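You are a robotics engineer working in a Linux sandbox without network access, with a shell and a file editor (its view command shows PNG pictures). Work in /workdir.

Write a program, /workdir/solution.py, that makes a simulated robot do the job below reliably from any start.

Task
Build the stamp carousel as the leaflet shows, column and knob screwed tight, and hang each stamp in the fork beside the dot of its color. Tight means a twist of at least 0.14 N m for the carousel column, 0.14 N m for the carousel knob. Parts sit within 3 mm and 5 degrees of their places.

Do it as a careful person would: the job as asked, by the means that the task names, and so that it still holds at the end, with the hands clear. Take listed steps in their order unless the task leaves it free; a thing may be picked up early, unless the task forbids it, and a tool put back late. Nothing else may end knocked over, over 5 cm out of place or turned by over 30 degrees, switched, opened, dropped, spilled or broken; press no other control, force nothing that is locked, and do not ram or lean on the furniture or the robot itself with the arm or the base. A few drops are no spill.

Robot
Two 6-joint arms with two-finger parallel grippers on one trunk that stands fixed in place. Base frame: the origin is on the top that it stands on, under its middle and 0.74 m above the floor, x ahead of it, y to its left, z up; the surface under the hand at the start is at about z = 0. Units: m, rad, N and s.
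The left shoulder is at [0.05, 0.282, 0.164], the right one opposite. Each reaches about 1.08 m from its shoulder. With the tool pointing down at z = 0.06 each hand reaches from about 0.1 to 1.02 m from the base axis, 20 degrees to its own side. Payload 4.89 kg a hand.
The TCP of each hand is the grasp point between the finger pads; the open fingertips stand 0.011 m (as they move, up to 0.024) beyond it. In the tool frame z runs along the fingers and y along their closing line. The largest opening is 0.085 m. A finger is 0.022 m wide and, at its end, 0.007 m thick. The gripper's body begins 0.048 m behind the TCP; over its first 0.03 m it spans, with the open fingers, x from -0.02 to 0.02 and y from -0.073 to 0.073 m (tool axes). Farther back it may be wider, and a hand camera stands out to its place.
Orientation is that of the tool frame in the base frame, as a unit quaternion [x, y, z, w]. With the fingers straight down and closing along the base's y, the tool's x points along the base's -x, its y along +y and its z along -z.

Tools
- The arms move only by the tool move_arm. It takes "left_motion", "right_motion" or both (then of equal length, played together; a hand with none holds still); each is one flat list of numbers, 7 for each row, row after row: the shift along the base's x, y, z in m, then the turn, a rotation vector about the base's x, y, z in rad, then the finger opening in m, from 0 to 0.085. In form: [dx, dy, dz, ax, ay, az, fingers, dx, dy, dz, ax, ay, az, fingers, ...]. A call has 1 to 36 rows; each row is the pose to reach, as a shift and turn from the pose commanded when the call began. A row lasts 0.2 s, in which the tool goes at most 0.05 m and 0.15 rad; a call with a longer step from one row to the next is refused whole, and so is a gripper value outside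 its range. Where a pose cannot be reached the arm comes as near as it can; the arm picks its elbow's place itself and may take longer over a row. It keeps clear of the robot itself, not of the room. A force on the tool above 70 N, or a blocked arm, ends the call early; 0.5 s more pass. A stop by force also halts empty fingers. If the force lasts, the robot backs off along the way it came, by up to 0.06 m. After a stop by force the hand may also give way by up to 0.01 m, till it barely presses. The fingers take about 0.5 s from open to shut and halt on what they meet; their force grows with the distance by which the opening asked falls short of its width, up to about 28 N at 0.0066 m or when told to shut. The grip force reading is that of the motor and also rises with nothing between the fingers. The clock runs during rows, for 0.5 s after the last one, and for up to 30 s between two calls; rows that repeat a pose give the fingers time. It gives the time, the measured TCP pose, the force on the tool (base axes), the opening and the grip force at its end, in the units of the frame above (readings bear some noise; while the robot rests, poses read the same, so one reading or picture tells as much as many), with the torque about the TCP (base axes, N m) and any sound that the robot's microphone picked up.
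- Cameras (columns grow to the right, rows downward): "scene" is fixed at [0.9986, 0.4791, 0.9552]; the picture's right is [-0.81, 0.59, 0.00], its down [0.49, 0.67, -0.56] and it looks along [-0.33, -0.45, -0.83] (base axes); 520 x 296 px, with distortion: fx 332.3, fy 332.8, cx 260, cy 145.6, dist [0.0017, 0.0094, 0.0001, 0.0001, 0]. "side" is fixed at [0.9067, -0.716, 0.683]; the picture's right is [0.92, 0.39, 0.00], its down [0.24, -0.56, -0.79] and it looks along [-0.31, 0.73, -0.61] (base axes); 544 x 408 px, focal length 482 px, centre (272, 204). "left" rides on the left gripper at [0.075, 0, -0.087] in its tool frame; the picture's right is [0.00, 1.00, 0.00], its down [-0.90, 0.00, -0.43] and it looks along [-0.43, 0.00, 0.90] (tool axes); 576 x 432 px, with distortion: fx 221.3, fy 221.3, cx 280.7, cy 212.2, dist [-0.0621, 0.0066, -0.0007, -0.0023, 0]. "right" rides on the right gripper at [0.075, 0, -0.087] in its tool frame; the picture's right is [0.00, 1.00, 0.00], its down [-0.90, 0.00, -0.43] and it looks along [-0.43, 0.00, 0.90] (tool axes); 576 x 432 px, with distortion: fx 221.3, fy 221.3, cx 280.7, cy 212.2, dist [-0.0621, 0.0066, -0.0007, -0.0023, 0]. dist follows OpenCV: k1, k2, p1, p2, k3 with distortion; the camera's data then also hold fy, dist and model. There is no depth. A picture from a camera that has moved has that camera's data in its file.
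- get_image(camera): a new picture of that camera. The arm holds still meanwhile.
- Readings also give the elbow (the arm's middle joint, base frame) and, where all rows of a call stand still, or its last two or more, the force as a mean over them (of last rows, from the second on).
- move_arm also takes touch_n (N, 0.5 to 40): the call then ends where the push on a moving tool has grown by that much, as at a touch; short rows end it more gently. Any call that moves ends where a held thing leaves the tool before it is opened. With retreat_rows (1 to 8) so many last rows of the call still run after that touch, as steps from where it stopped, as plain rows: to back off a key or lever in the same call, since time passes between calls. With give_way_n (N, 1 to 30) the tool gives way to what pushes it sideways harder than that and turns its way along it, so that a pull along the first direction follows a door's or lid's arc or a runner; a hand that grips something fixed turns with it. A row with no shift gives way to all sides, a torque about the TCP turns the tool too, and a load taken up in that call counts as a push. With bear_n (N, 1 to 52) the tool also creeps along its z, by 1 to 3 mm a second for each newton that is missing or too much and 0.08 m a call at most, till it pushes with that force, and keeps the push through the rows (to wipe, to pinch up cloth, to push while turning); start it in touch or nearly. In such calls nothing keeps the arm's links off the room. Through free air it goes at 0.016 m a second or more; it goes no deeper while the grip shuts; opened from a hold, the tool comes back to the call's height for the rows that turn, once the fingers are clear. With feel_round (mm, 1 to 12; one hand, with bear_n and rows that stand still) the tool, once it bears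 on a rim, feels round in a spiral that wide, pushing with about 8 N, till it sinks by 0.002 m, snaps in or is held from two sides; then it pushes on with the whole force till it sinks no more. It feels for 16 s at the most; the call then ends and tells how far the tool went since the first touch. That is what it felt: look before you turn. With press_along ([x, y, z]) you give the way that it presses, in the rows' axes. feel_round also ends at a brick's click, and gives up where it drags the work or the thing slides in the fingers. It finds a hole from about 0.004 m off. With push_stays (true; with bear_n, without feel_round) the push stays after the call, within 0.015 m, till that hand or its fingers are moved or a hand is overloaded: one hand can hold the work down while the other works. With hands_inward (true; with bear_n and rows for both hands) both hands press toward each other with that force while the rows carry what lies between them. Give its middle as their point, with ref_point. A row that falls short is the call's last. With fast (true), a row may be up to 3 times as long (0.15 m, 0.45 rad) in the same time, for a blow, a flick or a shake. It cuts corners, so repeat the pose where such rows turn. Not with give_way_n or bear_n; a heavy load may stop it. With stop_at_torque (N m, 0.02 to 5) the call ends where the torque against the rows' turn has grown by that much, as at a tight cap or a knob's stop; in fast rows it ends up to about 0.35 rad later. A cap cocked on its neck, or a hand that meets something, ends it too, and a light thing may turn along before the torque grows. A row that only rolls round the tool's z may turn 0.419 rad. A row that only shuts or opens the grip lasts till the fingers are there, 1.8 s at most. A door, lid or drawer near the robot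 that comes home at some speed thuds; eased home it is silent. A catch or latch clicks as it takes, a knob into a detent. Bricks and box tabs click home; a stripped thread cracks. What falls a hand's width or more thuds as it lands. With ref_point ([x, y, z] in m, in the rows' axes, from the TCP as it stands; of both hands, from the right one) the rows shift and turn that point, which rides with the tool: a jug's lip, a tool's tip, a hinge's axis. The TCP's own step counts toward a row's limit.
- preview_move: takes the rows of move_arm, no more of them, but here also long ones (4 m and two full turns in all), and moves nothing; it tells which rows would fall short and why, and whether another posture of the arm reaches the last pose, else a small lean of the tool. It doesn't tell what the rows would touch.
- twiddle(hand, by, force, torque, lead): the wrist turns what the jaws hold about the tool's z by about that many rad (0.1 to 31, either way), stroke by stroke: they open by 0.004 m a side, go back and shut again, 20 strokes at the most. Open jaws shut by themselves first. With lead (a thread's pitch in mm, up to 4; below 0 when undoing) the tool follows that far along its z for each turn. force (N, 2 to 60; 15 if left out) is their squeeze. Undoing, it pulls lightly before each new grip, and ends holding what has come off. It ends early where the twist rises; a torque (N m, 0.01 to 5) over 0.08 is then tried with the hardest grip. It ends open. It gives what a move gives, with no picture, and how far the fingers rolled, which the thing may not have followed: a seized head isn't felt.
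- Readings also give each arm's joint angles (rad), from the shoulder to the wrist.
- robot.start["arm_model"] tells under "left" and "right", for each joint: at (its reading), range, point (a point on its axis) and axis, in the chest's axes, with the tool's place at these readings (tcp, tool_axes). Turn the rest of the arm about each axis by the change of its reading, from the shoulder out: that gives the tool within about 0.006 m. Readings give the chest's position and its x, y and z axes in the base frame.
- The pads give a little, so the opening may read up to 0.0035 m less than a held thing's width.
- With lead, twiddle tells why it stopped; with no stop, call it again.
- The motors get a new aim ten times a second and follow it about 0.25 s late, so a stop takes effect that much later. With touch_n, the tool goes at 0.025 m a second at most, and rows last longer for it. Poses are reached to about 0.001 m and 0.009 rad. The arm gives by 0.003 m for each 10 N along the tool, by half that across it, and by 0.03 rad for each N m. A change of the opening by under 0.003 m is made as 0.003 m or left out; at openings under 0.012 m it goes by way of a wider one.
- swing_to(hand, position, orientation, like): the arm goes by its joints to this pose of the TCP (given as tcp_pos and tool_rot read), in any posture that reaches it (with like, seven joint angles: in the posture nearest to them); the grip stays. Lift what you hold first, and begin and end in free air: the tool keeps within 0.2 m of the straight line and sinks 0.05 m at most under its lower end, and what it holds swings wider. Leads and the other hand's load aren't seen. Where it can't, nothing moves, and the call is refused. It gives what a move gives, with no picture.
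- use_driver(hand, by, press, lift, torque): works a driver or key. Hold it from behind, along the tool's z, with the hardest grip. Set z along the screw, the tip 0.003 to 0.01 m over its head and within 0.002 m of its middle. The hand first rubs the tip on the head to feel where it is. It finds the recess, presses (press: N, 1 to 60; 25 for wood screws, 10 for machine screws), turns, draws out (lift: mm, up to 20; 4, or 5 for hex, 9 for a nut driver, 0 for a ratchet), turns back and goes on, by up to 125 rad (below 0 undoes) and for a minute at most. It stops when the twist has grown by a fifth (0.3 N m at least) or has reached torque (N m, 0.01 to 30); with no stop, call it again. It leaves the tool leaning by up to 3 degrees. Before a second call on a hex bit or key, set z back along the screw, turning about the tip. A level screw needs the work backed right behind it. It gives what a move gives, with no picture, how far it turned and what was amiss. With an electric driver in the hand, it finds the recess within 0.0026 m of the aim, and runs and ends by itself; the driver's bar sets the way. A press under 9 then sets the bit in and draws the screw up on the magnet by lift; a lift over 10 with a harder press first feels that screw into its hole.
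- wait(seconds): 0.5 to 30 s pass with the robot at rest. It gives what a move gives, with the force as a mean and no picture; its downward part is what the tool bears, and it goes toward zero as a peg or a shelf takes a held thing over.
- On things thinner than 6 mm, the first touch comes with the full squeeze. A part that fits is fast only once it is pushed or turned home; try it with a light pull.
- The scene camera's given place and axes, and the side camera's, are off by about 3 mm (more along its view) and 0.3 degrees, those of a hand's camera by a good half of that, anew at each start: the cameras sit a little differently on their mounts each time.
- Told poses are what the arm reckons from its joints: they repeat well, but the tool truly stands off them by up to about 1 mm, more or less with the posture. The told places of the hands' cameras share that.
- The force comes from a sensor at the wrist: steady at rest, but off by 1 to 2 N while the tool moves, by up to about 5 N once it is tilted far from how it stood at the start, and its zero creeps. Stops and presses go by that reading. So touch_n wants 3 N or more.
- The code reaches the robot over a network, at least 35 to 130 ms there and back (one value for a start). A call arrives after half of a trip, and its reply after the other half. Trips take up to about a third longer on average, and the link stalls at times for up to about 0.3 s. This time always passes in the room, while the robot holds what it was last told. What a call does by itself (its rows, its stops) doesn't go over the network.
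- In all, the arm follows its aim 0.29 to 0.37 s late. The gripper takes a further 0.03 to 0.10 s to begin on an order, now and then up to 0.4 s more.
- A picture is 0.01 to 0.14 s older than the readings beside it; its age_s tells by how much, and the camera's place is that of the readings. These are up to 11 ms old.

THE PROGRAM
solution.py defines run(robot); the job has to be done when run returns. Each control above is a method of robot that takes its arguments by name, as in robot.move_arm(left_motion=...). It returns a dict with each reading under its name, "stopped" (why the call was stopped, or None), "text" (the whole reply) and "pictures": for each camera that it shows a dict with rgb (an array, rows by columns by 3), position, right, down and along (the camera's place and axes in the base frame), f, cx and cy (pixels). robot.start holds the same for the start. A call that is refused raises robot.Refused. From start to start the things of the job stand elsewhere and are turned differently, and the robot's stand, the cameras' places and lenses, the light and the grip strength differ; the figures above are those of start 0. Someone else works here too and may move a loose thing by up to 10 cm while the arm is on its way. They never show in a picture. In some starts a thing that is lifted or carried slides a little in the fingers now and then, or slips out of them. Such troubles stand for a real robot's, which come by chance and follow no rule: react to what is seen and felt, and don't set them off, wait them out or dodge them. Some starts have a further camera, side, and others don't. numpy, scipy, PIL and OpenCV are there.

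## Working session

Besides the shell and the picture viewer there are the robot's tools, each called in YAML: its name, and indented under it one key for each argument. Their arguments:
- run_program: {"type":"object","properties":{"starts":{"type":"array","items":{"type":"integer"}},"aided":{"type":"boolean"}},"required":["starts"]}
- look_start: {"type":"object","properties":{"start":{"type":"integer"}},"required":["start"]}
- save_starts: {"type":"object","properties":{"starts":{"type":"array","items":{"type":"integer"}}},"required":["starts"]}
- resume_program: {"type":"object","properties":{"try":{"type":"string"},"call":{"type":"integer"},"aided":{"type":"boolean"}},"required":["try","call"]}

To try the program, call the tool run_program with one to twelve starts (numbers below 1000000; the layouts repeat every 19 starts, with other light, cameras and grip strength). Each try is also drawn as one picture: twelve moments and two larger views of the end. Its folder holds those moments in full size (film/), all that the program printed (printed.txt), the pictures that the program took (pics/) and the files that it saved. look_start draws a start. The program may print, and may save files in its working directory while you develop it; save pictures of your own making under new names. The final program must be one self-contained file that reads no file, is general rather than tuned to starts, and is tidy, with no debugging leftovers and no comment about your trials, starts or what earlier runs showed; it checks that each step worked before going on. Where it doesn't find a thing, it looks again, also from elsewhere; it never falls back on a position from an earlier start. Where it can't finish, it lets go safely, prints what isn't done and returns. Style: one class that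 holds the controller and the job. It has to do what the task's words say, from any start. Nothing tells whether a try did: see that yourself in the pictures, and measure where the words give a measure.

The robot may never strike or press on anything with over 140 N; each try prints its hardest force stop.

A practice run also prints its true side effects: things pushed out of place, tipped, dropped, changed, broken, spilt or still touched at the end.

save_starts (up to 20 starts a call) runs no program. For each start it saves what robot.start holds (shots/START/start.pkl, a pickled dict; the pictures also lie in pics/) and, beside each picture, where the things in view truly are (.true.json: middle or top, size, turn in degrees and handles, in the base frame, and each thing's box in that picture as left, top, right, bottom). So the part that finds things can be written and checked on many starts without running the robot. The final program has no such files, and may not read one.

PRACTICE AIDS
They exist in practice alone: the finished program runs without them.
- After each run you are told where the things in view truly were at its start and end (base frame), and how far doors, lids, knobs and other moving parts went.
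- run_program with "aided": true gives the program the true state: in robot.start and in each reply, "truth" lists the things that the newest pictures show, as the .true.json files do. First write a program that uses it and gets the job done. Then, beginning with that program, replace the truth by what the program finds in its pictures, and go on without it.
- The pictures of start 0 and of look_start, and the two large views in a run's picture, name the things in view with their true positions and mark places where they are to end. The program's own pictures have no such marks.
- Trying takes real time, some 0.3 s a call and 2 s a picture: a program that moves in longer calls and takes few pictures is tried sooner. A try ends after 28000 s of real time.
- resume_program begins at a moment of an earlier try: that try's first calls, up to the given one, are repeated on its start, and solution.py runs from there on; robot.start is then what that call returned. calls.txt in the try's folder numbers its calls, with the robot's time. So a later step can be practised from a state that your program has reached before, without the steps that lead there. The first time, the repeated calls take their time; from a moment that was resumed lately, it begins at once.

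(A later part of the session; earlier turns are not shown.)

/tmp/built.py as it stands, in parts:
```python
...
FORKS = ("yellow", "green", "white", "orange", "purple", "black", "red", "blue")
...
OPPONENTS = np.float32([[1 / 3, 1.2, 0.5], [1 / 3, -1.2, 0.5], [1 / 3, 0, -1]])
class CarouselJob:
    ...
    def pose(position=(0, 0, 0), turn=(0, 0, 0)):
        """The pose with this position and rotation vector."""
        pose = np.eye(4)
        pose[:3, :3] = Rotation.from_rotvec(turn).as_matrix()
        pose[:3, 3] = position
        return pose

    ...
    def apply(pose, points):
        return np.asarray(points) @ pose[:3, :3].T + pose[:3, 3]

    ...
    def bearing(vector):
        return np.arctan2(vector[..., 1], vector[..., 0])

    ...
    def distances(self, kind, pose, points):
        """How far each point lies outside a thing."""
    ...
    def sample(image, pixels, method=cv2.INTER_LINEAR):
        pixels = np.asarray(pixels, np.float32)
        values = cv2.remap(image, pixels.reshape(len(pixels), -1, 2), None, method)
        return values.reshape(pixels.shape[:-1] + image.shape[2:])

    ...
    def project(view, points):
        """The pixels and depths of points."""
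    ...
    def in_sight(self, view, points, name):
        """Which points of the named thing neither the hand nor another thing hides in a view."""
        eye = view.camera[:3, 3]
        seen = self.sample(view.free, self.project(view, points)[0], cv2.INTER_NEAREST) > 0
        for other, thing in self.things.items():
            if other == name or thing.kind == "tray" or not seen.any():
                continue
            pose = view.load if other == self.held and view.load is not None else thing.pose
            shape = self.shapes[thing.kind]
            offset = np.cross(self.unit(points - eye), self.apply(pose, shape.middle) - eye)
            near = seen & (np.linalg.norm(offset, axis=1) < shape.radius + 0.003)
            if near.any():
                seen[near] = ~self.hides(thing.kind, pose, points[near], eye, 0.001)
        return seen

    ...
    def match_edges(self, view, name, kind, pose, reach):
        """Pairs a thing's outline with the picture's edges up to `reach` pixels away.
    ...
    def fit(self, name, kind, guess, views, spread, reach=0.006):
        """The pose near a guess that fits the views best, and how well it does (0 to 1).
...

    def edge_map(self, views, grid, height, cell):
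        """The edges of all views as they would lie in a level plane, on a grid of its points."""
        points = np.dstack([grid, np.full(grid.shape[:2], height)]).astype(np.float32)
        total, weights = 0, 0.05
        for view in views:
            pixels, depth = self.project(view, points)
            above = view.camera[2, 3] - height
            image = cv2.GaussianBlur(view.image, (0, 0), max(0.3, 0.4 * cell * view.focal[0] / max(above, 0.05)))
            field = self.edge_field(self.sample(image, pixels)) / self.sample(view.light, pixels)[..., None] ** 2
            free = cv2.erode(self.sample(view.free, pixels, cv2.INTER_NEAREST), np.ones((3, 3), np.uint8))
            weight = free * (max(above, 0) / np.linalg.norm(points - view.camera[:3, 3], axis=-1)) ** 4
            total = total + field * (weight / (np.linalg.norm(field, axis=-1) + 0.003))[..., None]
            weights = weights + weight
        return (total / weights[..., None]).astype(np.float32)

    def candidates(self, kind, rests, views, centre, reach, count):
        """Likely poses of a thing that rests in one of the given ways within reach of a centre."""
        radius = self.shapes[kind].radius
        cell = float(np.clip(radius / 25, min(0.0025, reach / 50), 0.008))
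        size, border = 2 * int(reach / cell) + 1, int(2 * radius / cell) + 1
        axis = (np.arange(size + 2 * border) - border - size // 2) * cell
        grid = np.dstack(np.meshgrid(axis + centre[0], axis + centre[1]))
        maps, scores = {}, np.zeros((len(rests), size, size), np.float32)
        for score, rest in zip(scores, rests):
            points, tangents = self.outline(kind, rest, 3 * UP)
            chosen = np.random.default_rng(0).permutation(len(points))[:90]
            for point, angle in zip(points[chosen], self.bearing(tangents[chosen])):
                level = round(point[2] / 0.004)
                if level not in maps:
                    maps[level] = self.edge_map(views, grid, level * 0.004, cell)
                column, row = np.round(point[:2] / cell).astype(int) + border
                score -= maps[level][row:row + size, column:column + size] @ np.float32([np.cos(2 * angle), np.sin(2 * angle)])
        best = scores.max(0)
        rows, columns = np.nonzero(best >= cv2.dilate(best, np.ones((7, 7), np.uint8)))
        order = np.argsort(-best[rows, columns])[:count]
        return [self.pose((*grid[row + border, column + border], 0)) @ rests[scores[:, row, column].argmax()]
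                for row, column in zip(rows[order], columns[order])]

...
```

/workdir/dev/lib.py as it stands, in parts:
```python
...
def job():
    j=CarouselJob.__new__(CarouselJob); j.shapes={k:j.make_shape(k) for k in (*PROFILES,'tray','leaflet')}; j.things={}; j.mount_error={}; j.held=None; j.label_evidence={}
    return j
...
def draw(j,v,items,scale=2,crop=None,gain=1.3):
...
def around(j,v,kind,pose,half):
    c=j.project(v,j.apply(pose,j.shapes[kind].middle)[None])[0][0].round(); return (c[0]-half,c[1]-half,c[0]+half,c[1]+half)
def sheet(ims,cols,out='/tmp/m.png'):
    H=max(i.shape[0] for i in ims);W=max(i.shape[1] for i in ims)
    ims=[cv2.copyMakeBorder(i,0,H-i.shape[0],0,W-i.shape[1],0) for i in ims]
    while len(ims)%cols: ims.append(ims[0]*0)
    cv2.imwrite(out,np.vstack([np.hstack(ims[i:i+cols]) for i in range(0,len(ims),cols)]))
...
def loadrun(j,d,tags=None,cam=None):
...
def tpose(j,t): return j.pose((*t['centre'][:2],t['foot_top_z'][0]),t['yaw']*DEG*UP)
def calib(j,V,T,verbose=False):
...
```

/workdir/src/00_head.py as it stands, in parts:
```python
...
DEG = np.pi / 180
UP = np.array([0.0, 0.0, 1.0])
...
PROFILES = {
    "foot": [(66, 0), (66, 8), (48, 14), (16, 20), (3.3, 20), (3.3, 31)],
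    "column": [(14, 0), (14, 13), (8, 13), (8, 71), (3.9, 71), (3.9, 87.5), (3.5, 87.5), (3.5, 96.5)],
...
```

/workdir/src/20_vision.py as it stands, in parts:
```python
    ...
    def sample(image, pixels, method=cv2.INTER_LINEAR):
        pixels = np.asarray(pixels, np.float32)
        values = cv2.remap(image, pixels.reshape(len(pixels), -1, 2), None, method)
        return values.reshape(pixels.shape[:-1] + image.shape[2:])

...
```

```bash
cd /workdir; sed -i 's/"foot": \[(66, 0), (66, 8), /"foot": [(65.7, 0), (65.7, 8.5), /' src/00_head.py; cd dev; cat > t1.py <<'E'
from lib import *
j=job()
def rests(kind):
    yaws=lambda n,span:[j.pose(turn=a*UP) for a in np.arange(n)*span/n]
    if kind=='foot': return [np.eye(4)]
    if kind=='knob': return [j.pose(.003*UP)]
    if kind=='wheel': return [j.pose(.004*UP)@y for y in yaws(15,np.pi/4)]
    if kind=='stamp': return [j.pose(.003*UP)@y for y in yaws(12,np.pi)]
    if kind=='tray': return yaws(60,np.pi)
    if kind=='column': return [j.pose(.004*UP)]+[y@j.pose((-.048,0,.0185),(0,95*DEG,0)) for y in yaws(60,2*np.pi)]
if __name__=='__main__':
  for s in sys.argv[1:]:
    j.mount_error={}; j.things={}; A,T=loadrun(j,f'014_start{s}',['over','scene','tray','foot']); calib(j,A,T)
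    print('== start',s)
    for kind,cnt in (('tray',4),('foot',2),('wheel',2),('stamp',11),('column',4),('knob',4)):
        V=[v for v in A if v.tag in (('over','scene') if kind in('tray','foot') else ('tray',))]
        if not V: continue
        t0=time.time(); C=j.candidates(kind,rests(kind),V,(.45,0),.55,cnt); t1=time.time()
        out=[]
        for c in C:
            p,sc=j.fit('x',kind,c,V,[.01,.01,.002,.01,.01,.2] if kind!='column' else [.01,.01,.003,.05,.05,.2],reach=.005 if kind not in('leaflet','tray') else .012)
            m=j.apply(p,j.shapes[kind].middle)
            n=min(T,key=lambda n:np.linalg.norm(m[:2]-T[n]['centre'][:2])); d=np.linalg.norm(m[:2]-T[n]['centre'][:2])
            out.append(f'{n[:3] if d<.02 else "-"}:{sc*100:.0f}'+(f'({d*1000:.0f})' if .003<d<.02 else ''))
        print(kind,' '.join(out),end=' | ')
    print()
E
python t1.py 38 39 40 44 47 48 50 56
```

```text
== start 38
tray -:38 -:15 -:19 | foot foo:66 -:17 | wheel  | stamp  | column  | knob  | 
== start 39
tray  | foot foo:57 -:16 | wheel  | stamp  | column  | knob  | 
== start 40
tray -:36 -:25 -:25 -:23 | foot foo:63 -:23 | wheel  | stamp  | column  | knob  | 
== start 44
tray -:21 | foot foo:59 -:22 | wheel  | stamp  | column  | knob  | 
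== start 47
tray  | foot -:24 blu:20(10) | wheel  | stamp  | column  | knob  | 
== start 48
tray -:30 -:18 | foot foo:56 -:27 | wheel -:13 -:13 | stamp red:54 bla:62 yel:57 pur:58 pur:58 ora:56 pur:58 whi:45 pur:58 -:25 kno:26(17) | column col:39 kno:33 col:30(16) red:25(3) | knob kno:71 pur:31(19) yel:29(9) whi:34(13) | 
== start 50
tray -:36 -:31 -:23 -:31 | foot foo:64 -:22 | wheel  | stamp  | column  | knob  | 
== start 56
tray -:36 -:36 -:22 -:22 | foot foo:52 -:24 | wheel  | stamp  | column  | knob  | /tmp/built.py:364: RuntimeWarning: divide by zero encountered in divide
  field = self.edge_field(self.sample(image, pixels)) / self.sample(view.light, pixels)[..., None] ** 2
/tmp/built.py:364: RuntimeWarning: invalid value encountered in divide
  field = self.edge_field(self.sample(image, pixels)) / self.sample(view.light, pixels)[..., None] ** 2
/tmp/built.py:367: RuntimeWarning: invalid value encountered in multiply
  total = total + field * (weight / (np.linalg.norm(field, axis=-1) + 0.003))[..., None]
```

```bash
cd /workdir; sed -i 's/values = cv2.remap(image, pixels.reshape(len(pixels), -1, 2), None, method)/values = cv2.remap(image, pixels.reshape(len(pixels), -1, 2), None, method, borderMode=cv2.BORDER_REPLICATE)/' src/20_vision.py; cd dev; python t1.py 38 39 40 44 47 48 50 56
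```

```text
== start 38
tray whe:59 sta:61 -:44 -:47 | foot foo:66 -:29 | wheel whe:63 whe:16(8) | stamp pur:61 red:59 bla:59 blu:62 yel:54 ora:55 gre:59 whi:45 -:32 -:34 -:28 | column kno:26 -:23 -:19 -:21 | knob kno:76 whi:31(12) yel:33(10) pur:29(10) | 
== start 39
tray sta:59 whe:57(4) -:37 -:28 | foot foo:57 -:27 | wheel whe:68 whe:16(9) | stamp pur:54 yel:48 blu:60 red:49 gre:55 bla:49 ora:50 whi:40 -:36 -:28 -:31 | column kno:29 col:24(8) col:21(16) -:21 | knob kno:69 whi:31(13) -:31 -:25 | 
== start 40
tray whe:65 sta:59 -:30 -:33 | foot foo:63 -:21 | wheel whe:65 -:17 | stamp blu:62 bla:60 red:54 pur:54 ora:54 gre:59 yel:55 whi:44 -:34 -:20 -:31 | column col:56 -:20 kno:27 -:22 | knob kno:72 col:45 yel:33(7) whi:32(14) | 
== start 44
tray sta:57 whe:56 col:35(10) -:33 | foot foo:59 -:23 | wheel whe:62 -:8 | stamp yel:49 pur:57 red:53 bla:53 blu:59 ora:49 gre:57 whi:40 -:26 -:29 -:31 | column pur:27(13) -:18 -:18 -:19 | knob kno:68 pur:27(19) -:31 whi:32(12) | 
== start 47
tray sta:64 whe:63 -:41 -:37 | foot foo:62 -:18 | wheel whe:63 -:13 | stamp red:59 pur:57 blu:64 gre:61 ora:54 yel:57 bla:61 whi:47 -:24 -:28 -:34 | column kno:29 -:21 -:22 -:21 | knob kno:78 -:42 whi:29(16) -:35 | 
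== start 48
tray whe:61 sta:59 -:43 -:29 | foot foo:56 -:29 | wheel -:11 -:16 | stamp red:54 bla:62 yel:57 pur:58 ora:56 whi:45 -:25 kno:26(17) kno:20(6) -:20 -:21 | column pur:25(14) col:39 kno:33 -:23 | knob kno:71 pur:31(19) yel:29(9) whi:34(13) | 
== start 50
tray sta:61 whe:65 -:36 -:38 | foot foo:64 -:19 | wheel whe:68 whe:17(5) | stamp red:62 blu:60 pur:60 bla:59 yel:56 ora:55 gre:60 whi:51 -:26 -:35 -:33 | column col:46(4) -:25 kno:27 yel:30(10) | knob kno:78 yel:32(15) whi:26(18) -:36 | 
== start 56
tray sta:63 whe:60 -:31 -:35 | foot foo:52 -:20 | wheel whe:65 whe:16(6) | stamp bla:59 blu:58 yel:63 red:57 pur:55 gre:57 ora:50 whi:42 -:22 -:20 -:33 | column col:37(4) kno:29 -:20 -:19 | knob kno:72 whi:29(13) -:25 -:33 | 
```

```bash
cd /workdir/dev; cat > t8.py <<'E'
from lib import *
j=job(); ims=[]
for s in (38,39,44,47,56):
    j.mount_error={}; A,T=loadrun(j,f'014_start{s}',['tray','foot','column'],'left'); calib(j,A,T)
    c=np.array(T['column']['centre']); ax=np.arange(-.07,.07,.0005); G=np.dstack([*np.meshgrid(ax+c[0],ax+c[1]),np.full((len(ax),)*2,.014)])
    V=[v for v in A if v.tag!='foot']
    row=[j.sample(v.raw,j.project(v,G)[0],cv2.INTER_CUBIC)[:,:,::-1] for v in V]
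    ims+=row+[row[0]*0]*(6-len(row))
sheet(ims,6)
E
python t8.py
```

```text
(no output)
```

View /tmp/m.png

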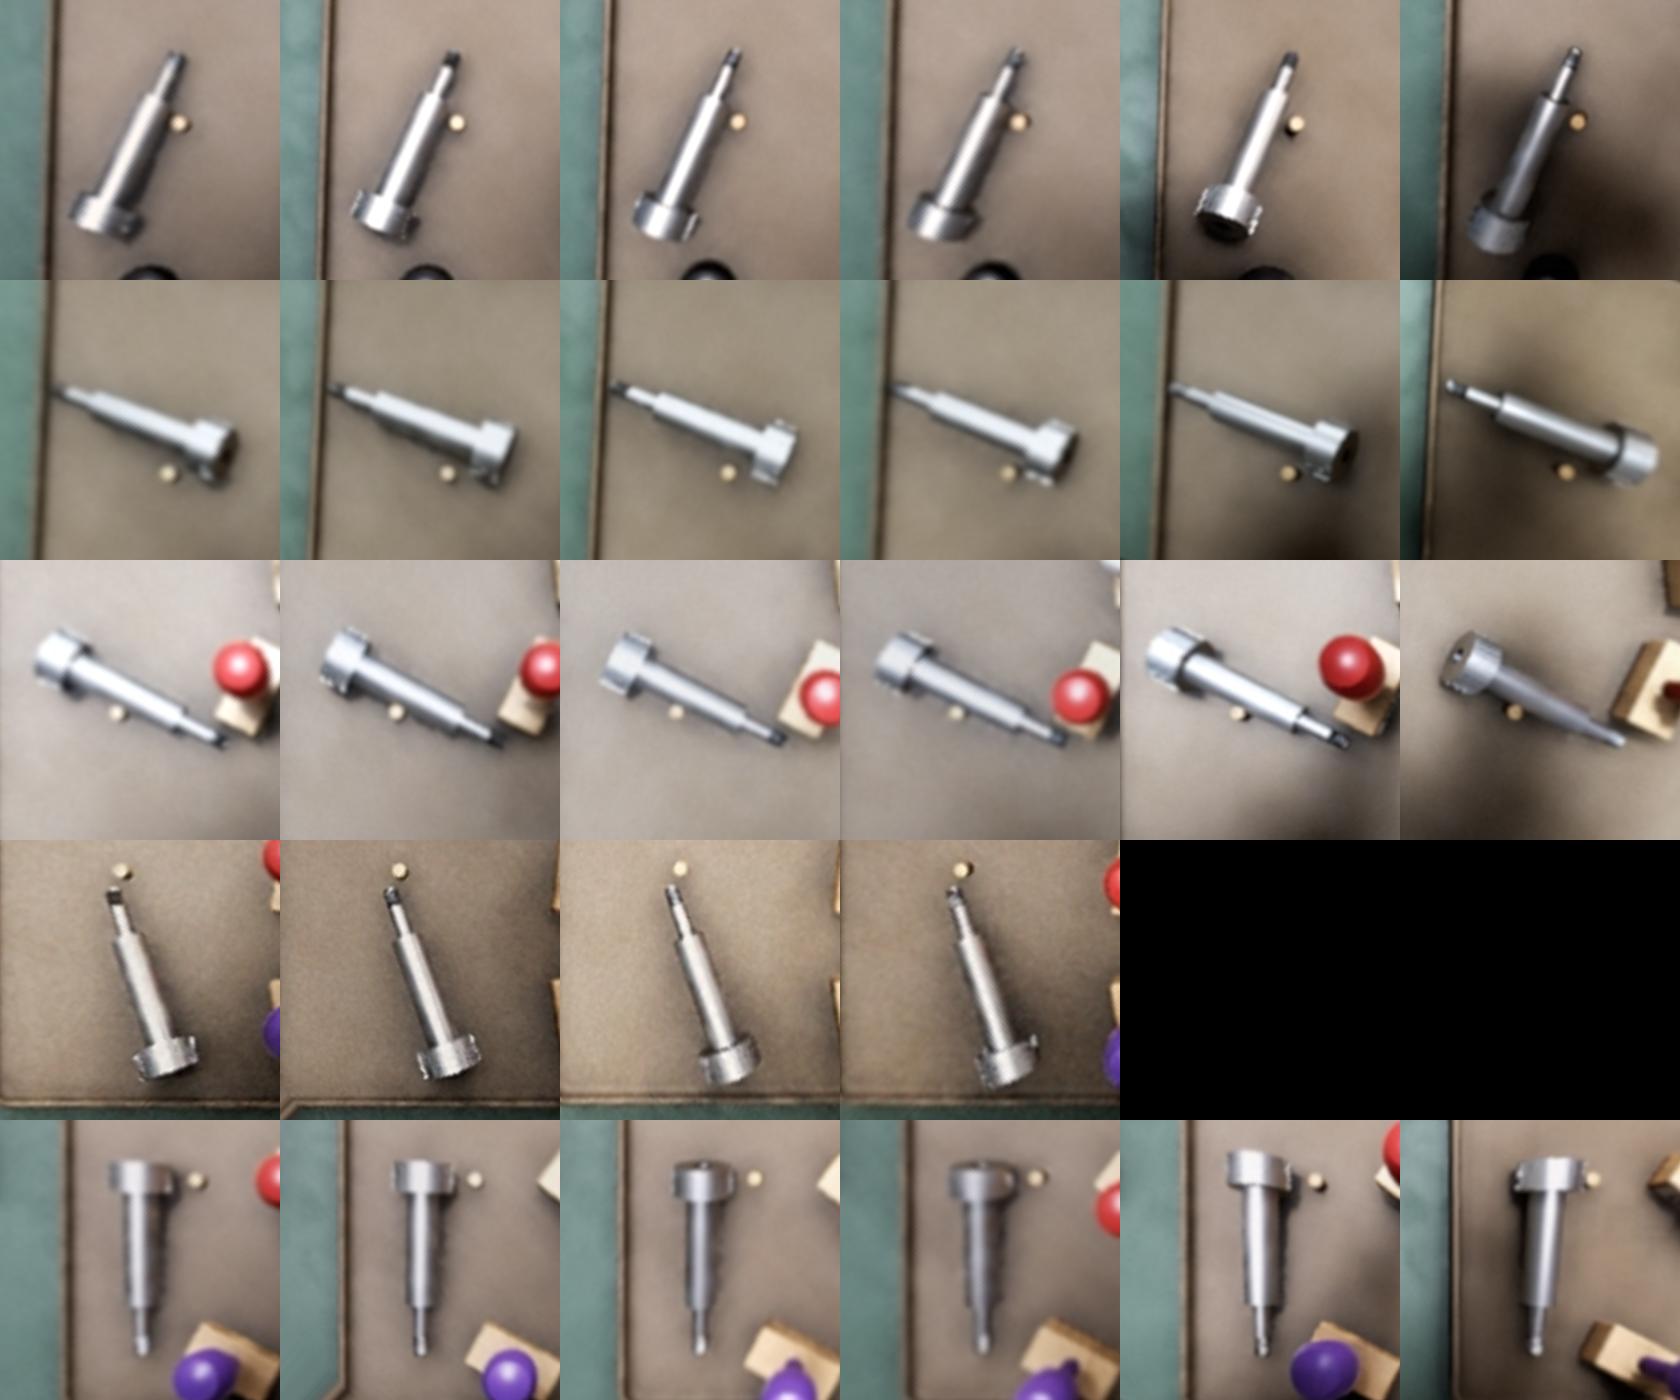

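```bash
cd /workdir/dev; cat > t9.py <<'E'
from lib import *
from t1 import rests
j=job(); ims=[]
for s in (38,39,44,47,56):
    j.mount_error={}; A,T=loadrun(j,f'014_start{s}',['tray','foot','column']); calib(j,A,T)
    V=[v for v in A if v.tag=='tray']; c=np.array(T['column']['centre'])
    C=j.candidates('column',rests('column'),V,(.45,0),.55,60); o=[]
    for i,p in enumerate(C):
        d=np.linalg.norm(j.apply(p,(0,0,.048))[:2]-c[:2])
        if d<.025:
            q,sc=j.fit('x','column',p,V,[.01,.01,.003,.05,.05,.2],.004); o.append((i,round(d*1000),round(j.bearing(p[:3,2])/DEG),round(sc,2),round(np.linalg.norm(j.apply(q,(0,0,.048))[:2]-c[:2])*1000,1)))
    print(s,o)
    ax=np.arange(-.2,.2,.0025); G=np.dstack(np.meshgrid(ax+c[0],ax+c[1])); M=j.edge_map(V,G,.014,.0025)
    hsv=np.dstack([(np.arctan2(M[...,1],M[...,0])/DEG%360)/2,np.full(M.shape[:2],255),np.linalg.norm(M,axis=-1)*255]).astype(np.uint8)
    ims.append(cv2.resize(cv2.cvtColor(hsv,cv2.COLOR_HSV2BGR),None,fx=3,fy=3,interpolation=cv2.INTER_NEAREST))
sheet(ims[:3],3)
E
python t9.py
```

```text
38 [(4, 3, -72, 0.43, np.float64(1.7)), (14, 15, -60, 0.29, np.float64(14.7))]
39 [(1, 7, 18, 0.24, np.float64(8.2)), (2, 17, 18, 0.22, np.float64(16.9))]
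44 [(34, 2, 30, 0.31, np.float64(3.3))]
47 [(7, 2, -108, 0.4, np.float64(2.1)), (9, 15, -96, 0.26, np.float64(12.4))]
56 [(0, 4, 96, 0.37, np.float64(3.7)), (17, 17, 96, 0.22, np.float64(16.5)), (36, 16, -84, 0.22, np.float64(15.7))]
```

View /tmp/m.png

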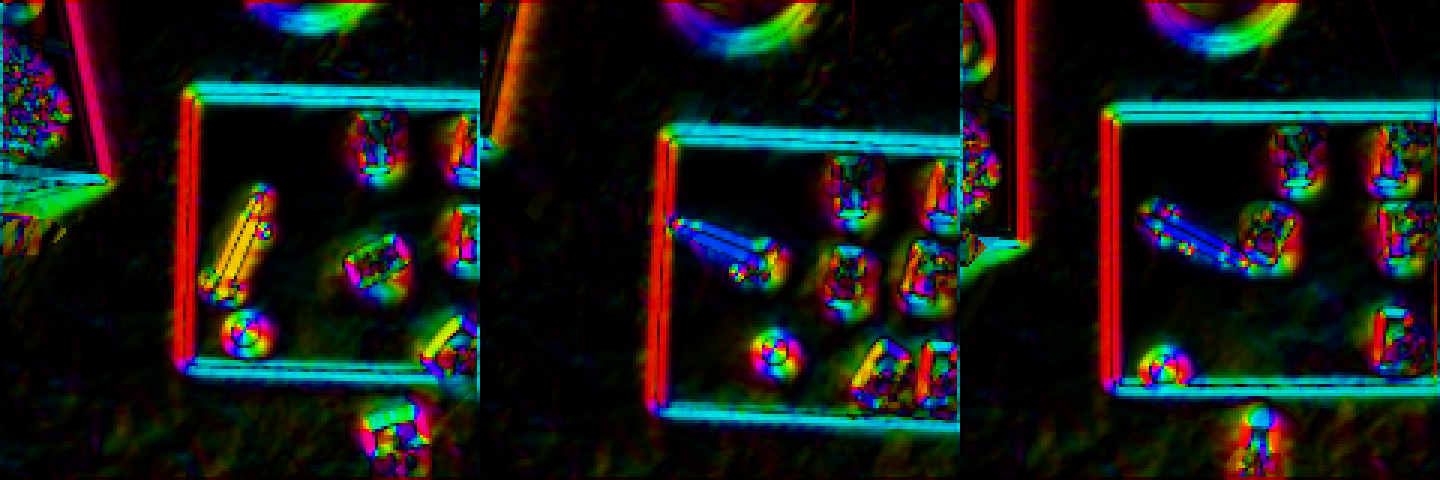

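```bash
cd /workdir; python - <<'E'
p='/workdir/src/20_vision.py'; s=open(p).read()
s=s.replace("def edge_map(self, views, grid, height, cell):","def edge_map(self, name, views, grid, height, cell):")
s=s.replace('''        """The edges of all views as they would lie in a level plane, on a grid of its points."""
''','''        """The edges of all views as they would lie in a level plane, but for those of other known things."""
''')
s=s.replace('''        return (total / weights[..., None]).astype(np.float32)
''','''        for other, thing in self.things.items():
            shape = self.shapes[thing.kind]
            near = np.linalg.norm(points - self.apply(thing.pose, shape.middle), axis=-1) < shape.radius + 0.01
            if other not in (name, self.held) and near.any():
                total[near] *= (self.distances(thing.kind, thing.pose, points[near]) > 0.006)[:, None]
        return (total / weights[..., None]).astype(np.float32)
''')
s=s.replace("def candidates(self, kind,","def candidates(self, name, kind,").replace("self.edge_map(views,","self.edge_map(name, views,")
open(p,'w').write(s)
E
cd dev; cat > t9.py <<'E'
from lib import *
import built
from t1 import rests
j=job(); O=built.OPPONENTS.copy()
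for gain in (1,2,3):
  built.OPPONENTS=(O*[1,gain,gain]).astype(np.float32); print('gain',gain)
  for s in (38,39,44,47,48,50,56):
    j.mount_error={}; j.things={}; A,T=loadrun(j,f'014_start{s}',['tray','foot','column']); calib(j,A,T)
    for n,t in T.items():
        if n!='column': j.things[n]=SimpleNamespace(kind='tray' if 'tray' in n else 'stamp' if n in FORKS else n,pose=tpose(j,t))
    V=[v for v in A if v.tag=='tray']; c=np.array(T['column']['centre']); W=[v for v in A if v.tag=='column']
    C=j.candidates('x','column',rests('column'),V,(.45,0),.55,6); o=[]
    for i,p in enumerate(C):
        q,sc=j.fit('x','column',p,V,[.01,.01,.003,.05,.05,.2],.004)
        d=np.linalg.norm(j.apply(q,(0,0,.048))[:2]-c[:2]); e=''
        if d<.025 and W:
            q,s2=j.fit('x','column',q,W,[.01,.01,.003,.05,.05,.2],.004); e=f'->{s2*100:.0f}({np.linalg.norm(j.apply(q,(0,0,.048))[:2]-c[:2])*1000:.1f})'
        o.append(f'{sc*100:.0f}'+(f'({d*1000:.0f})' if d<.025 else '')+e)
    print(s,' '.join(o))
E
python t9.py
```

```text
gain 1
38 27 22(4)->21(1.7) 26(15)->24(13.7) 26 20 21
39 40(2)->39(1.9) 27(13)->23(12.0) 25 24 20 19
44 23 17 34(2)->39(0.7) 24 24 22
47 40(2) 22 30(13) 23 26 21
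48 28(16)->29(16.3) 28(2)->25(4.3) 21 30 27 19
50 47(4)->37(3.7) 25 26 0 21 32(19)->20(18.4)
56 37(4)->40(2.8) 22(15)->20(14.5) 23 28 26 21(16)->26(13.2)
gain 2
38 27(15)->24(14.4) 27 22(3)->21(2.0) 27 27 20
39 42(2)->42(1.8) 25 25 27(14)->24(12.2) 21 19
44 23 33(0)->41(0.4) 19 19 24 18
47 39(2) 27 27 24 33(13) 21
48 28(16)->32(17.3) 21 28(2)->27(4.1) 28 28 21
50 47(4)->38(3.3) 25 26 22 24 0
56 39(0)->40(0.4) 26 26 23(15)->26(15.3) 21(16)->26(13.0) 24
gain 3
38 28(15)->24(14.8) 28 29 21 27 20
39 42(2)->43(1.6) 26 25 27(14)->25(12.8) 24 20
44 25 34(1)->42(0.3) 21 21 22 23(14)->22(15.0)
47 38(2) 29 28 24 32(13) 22
48 29(16)->34(17.3) 22 24 27(2)->26(3.9) 28 26
50 40(2)->45(1.6) 26 26 25 23 25
56 39(0)->45(2.0) 27 27 23(15)->27(15.2) 22(16)->26(12.9) 22
```

```bash
cd /workdir/dev; cat >> lib.py <<'E'
def drawmatch(j,v,name,kind,pose,half=60,size=450,reach=2):
    sc=size/2/half; crop=around(j,v,kind,pose,half); im=draw(j,v,[],sc,crop)
    m=j.match_edges(v,name,kind,pose,reach)
    if m is None: return im
    uv=j.project(v,m.points)[0]; q=j.project(v,m.points+m.slopes*(m.offsets/(m.slopes**2).sum(1))[:,None])[0]
    for a,b,c in zip(uv,q,m.clarity):
        a=((a-crop[:2]+.5)*sc*16).astype(int); b=((b-crop[:2]+.5)*sc*16).astype(int)
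        cv2.circle(im,tuple(a),14,(255,0,255),-1,cv2.LINE_AA,4)
        if c>0: cv2.line(im,tuple(a),tuple(b),(0,int(255*min(1,c*1.5)),int(255*(1-c))),1,cv2.LINE_AA,4)
    return im
E
cat > t10.py <<'E'
from lib import *
import built
from t1 import rests
j=job(); ims=[]; built.OPPONENTS=(built.OPPONENTS*[1,2,2]).astype(np.float32)
for s,yaw in ((38,-69),(39,198),(44,30),(56,93),(48,0),(50,0)):
    j.mount_error={}; j.things={}; A,T=loadrun(j,f'014_start{s}',['tray','foot','column'],'left'); calib(j,A,T)
    V=[v for v in A if v.tag=='tray']; c=np.array(T['column']['centre']); W=[v for v in A if v.tag=='column']
    best=max((j.fit('x','column',j.pose((*c[:2],0),y*DEG*UP)@j.pose((-.048,0,.0185),(0,95*DEG,0)),W+V,[.01,.01,.003,.05,.05,.2],.003) for y in range(0,360,10)),key=lambda o:o[1])
    q=best[0]; print(s,round(best[1],2),(j.apply(q,(0,0,.048))-c).round(4),round(j.bearing(q[:3,2])/DEG),T['column']['yaw'],np.degrees(np.arccos(q[2,2])).round(1),T['column']['tilt'],[round(j.fit('x','column',q,[v],[1e-5]*6,.001)[1],2) for v in W+V])
    for v in W: ims.append(drawmatch(j,v,'x','column',q,65))
sheet(ims,4)
E
python t10.py
```

```text
38 0.38 [0.0015 0.0012 0.    ] -70 -145.0 96.0 95 [0.3, 0.3, 0.49, 0.46, 0.41, 0.44]
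39 0.43 [-0.0011  0.0014 -0.0009] -158 -71.0 94.4 95 [0.5, 0.33, 0.47, 0.4, 0.42, 0.44]
44 0.37 [-0.0006  0.0005 -0.0008] 28 105.0 95.0 95 [0.42, 0.38, 0.33, 0.33, 0.4, 0.35]
56 0.39 [ 0.0004 -0.0004 -0.0002] 92 92.0 97.7 96 [0.41, 0.36, 0.37, 0.37, 0.42, 0.4]
48 0.41 [ 0.0015 -0.0004 -0.0031] -129 57.0 88.5 89 [0.47, 0.38, 0.39, 0.34, 0.44, 0.43]
50 0.41 [ 0.002   0.0001 -0.0004] 131 54.0 95.8 95 [0.4, 0.46, 0.4, 0.38, 0.47, 0.35]
```

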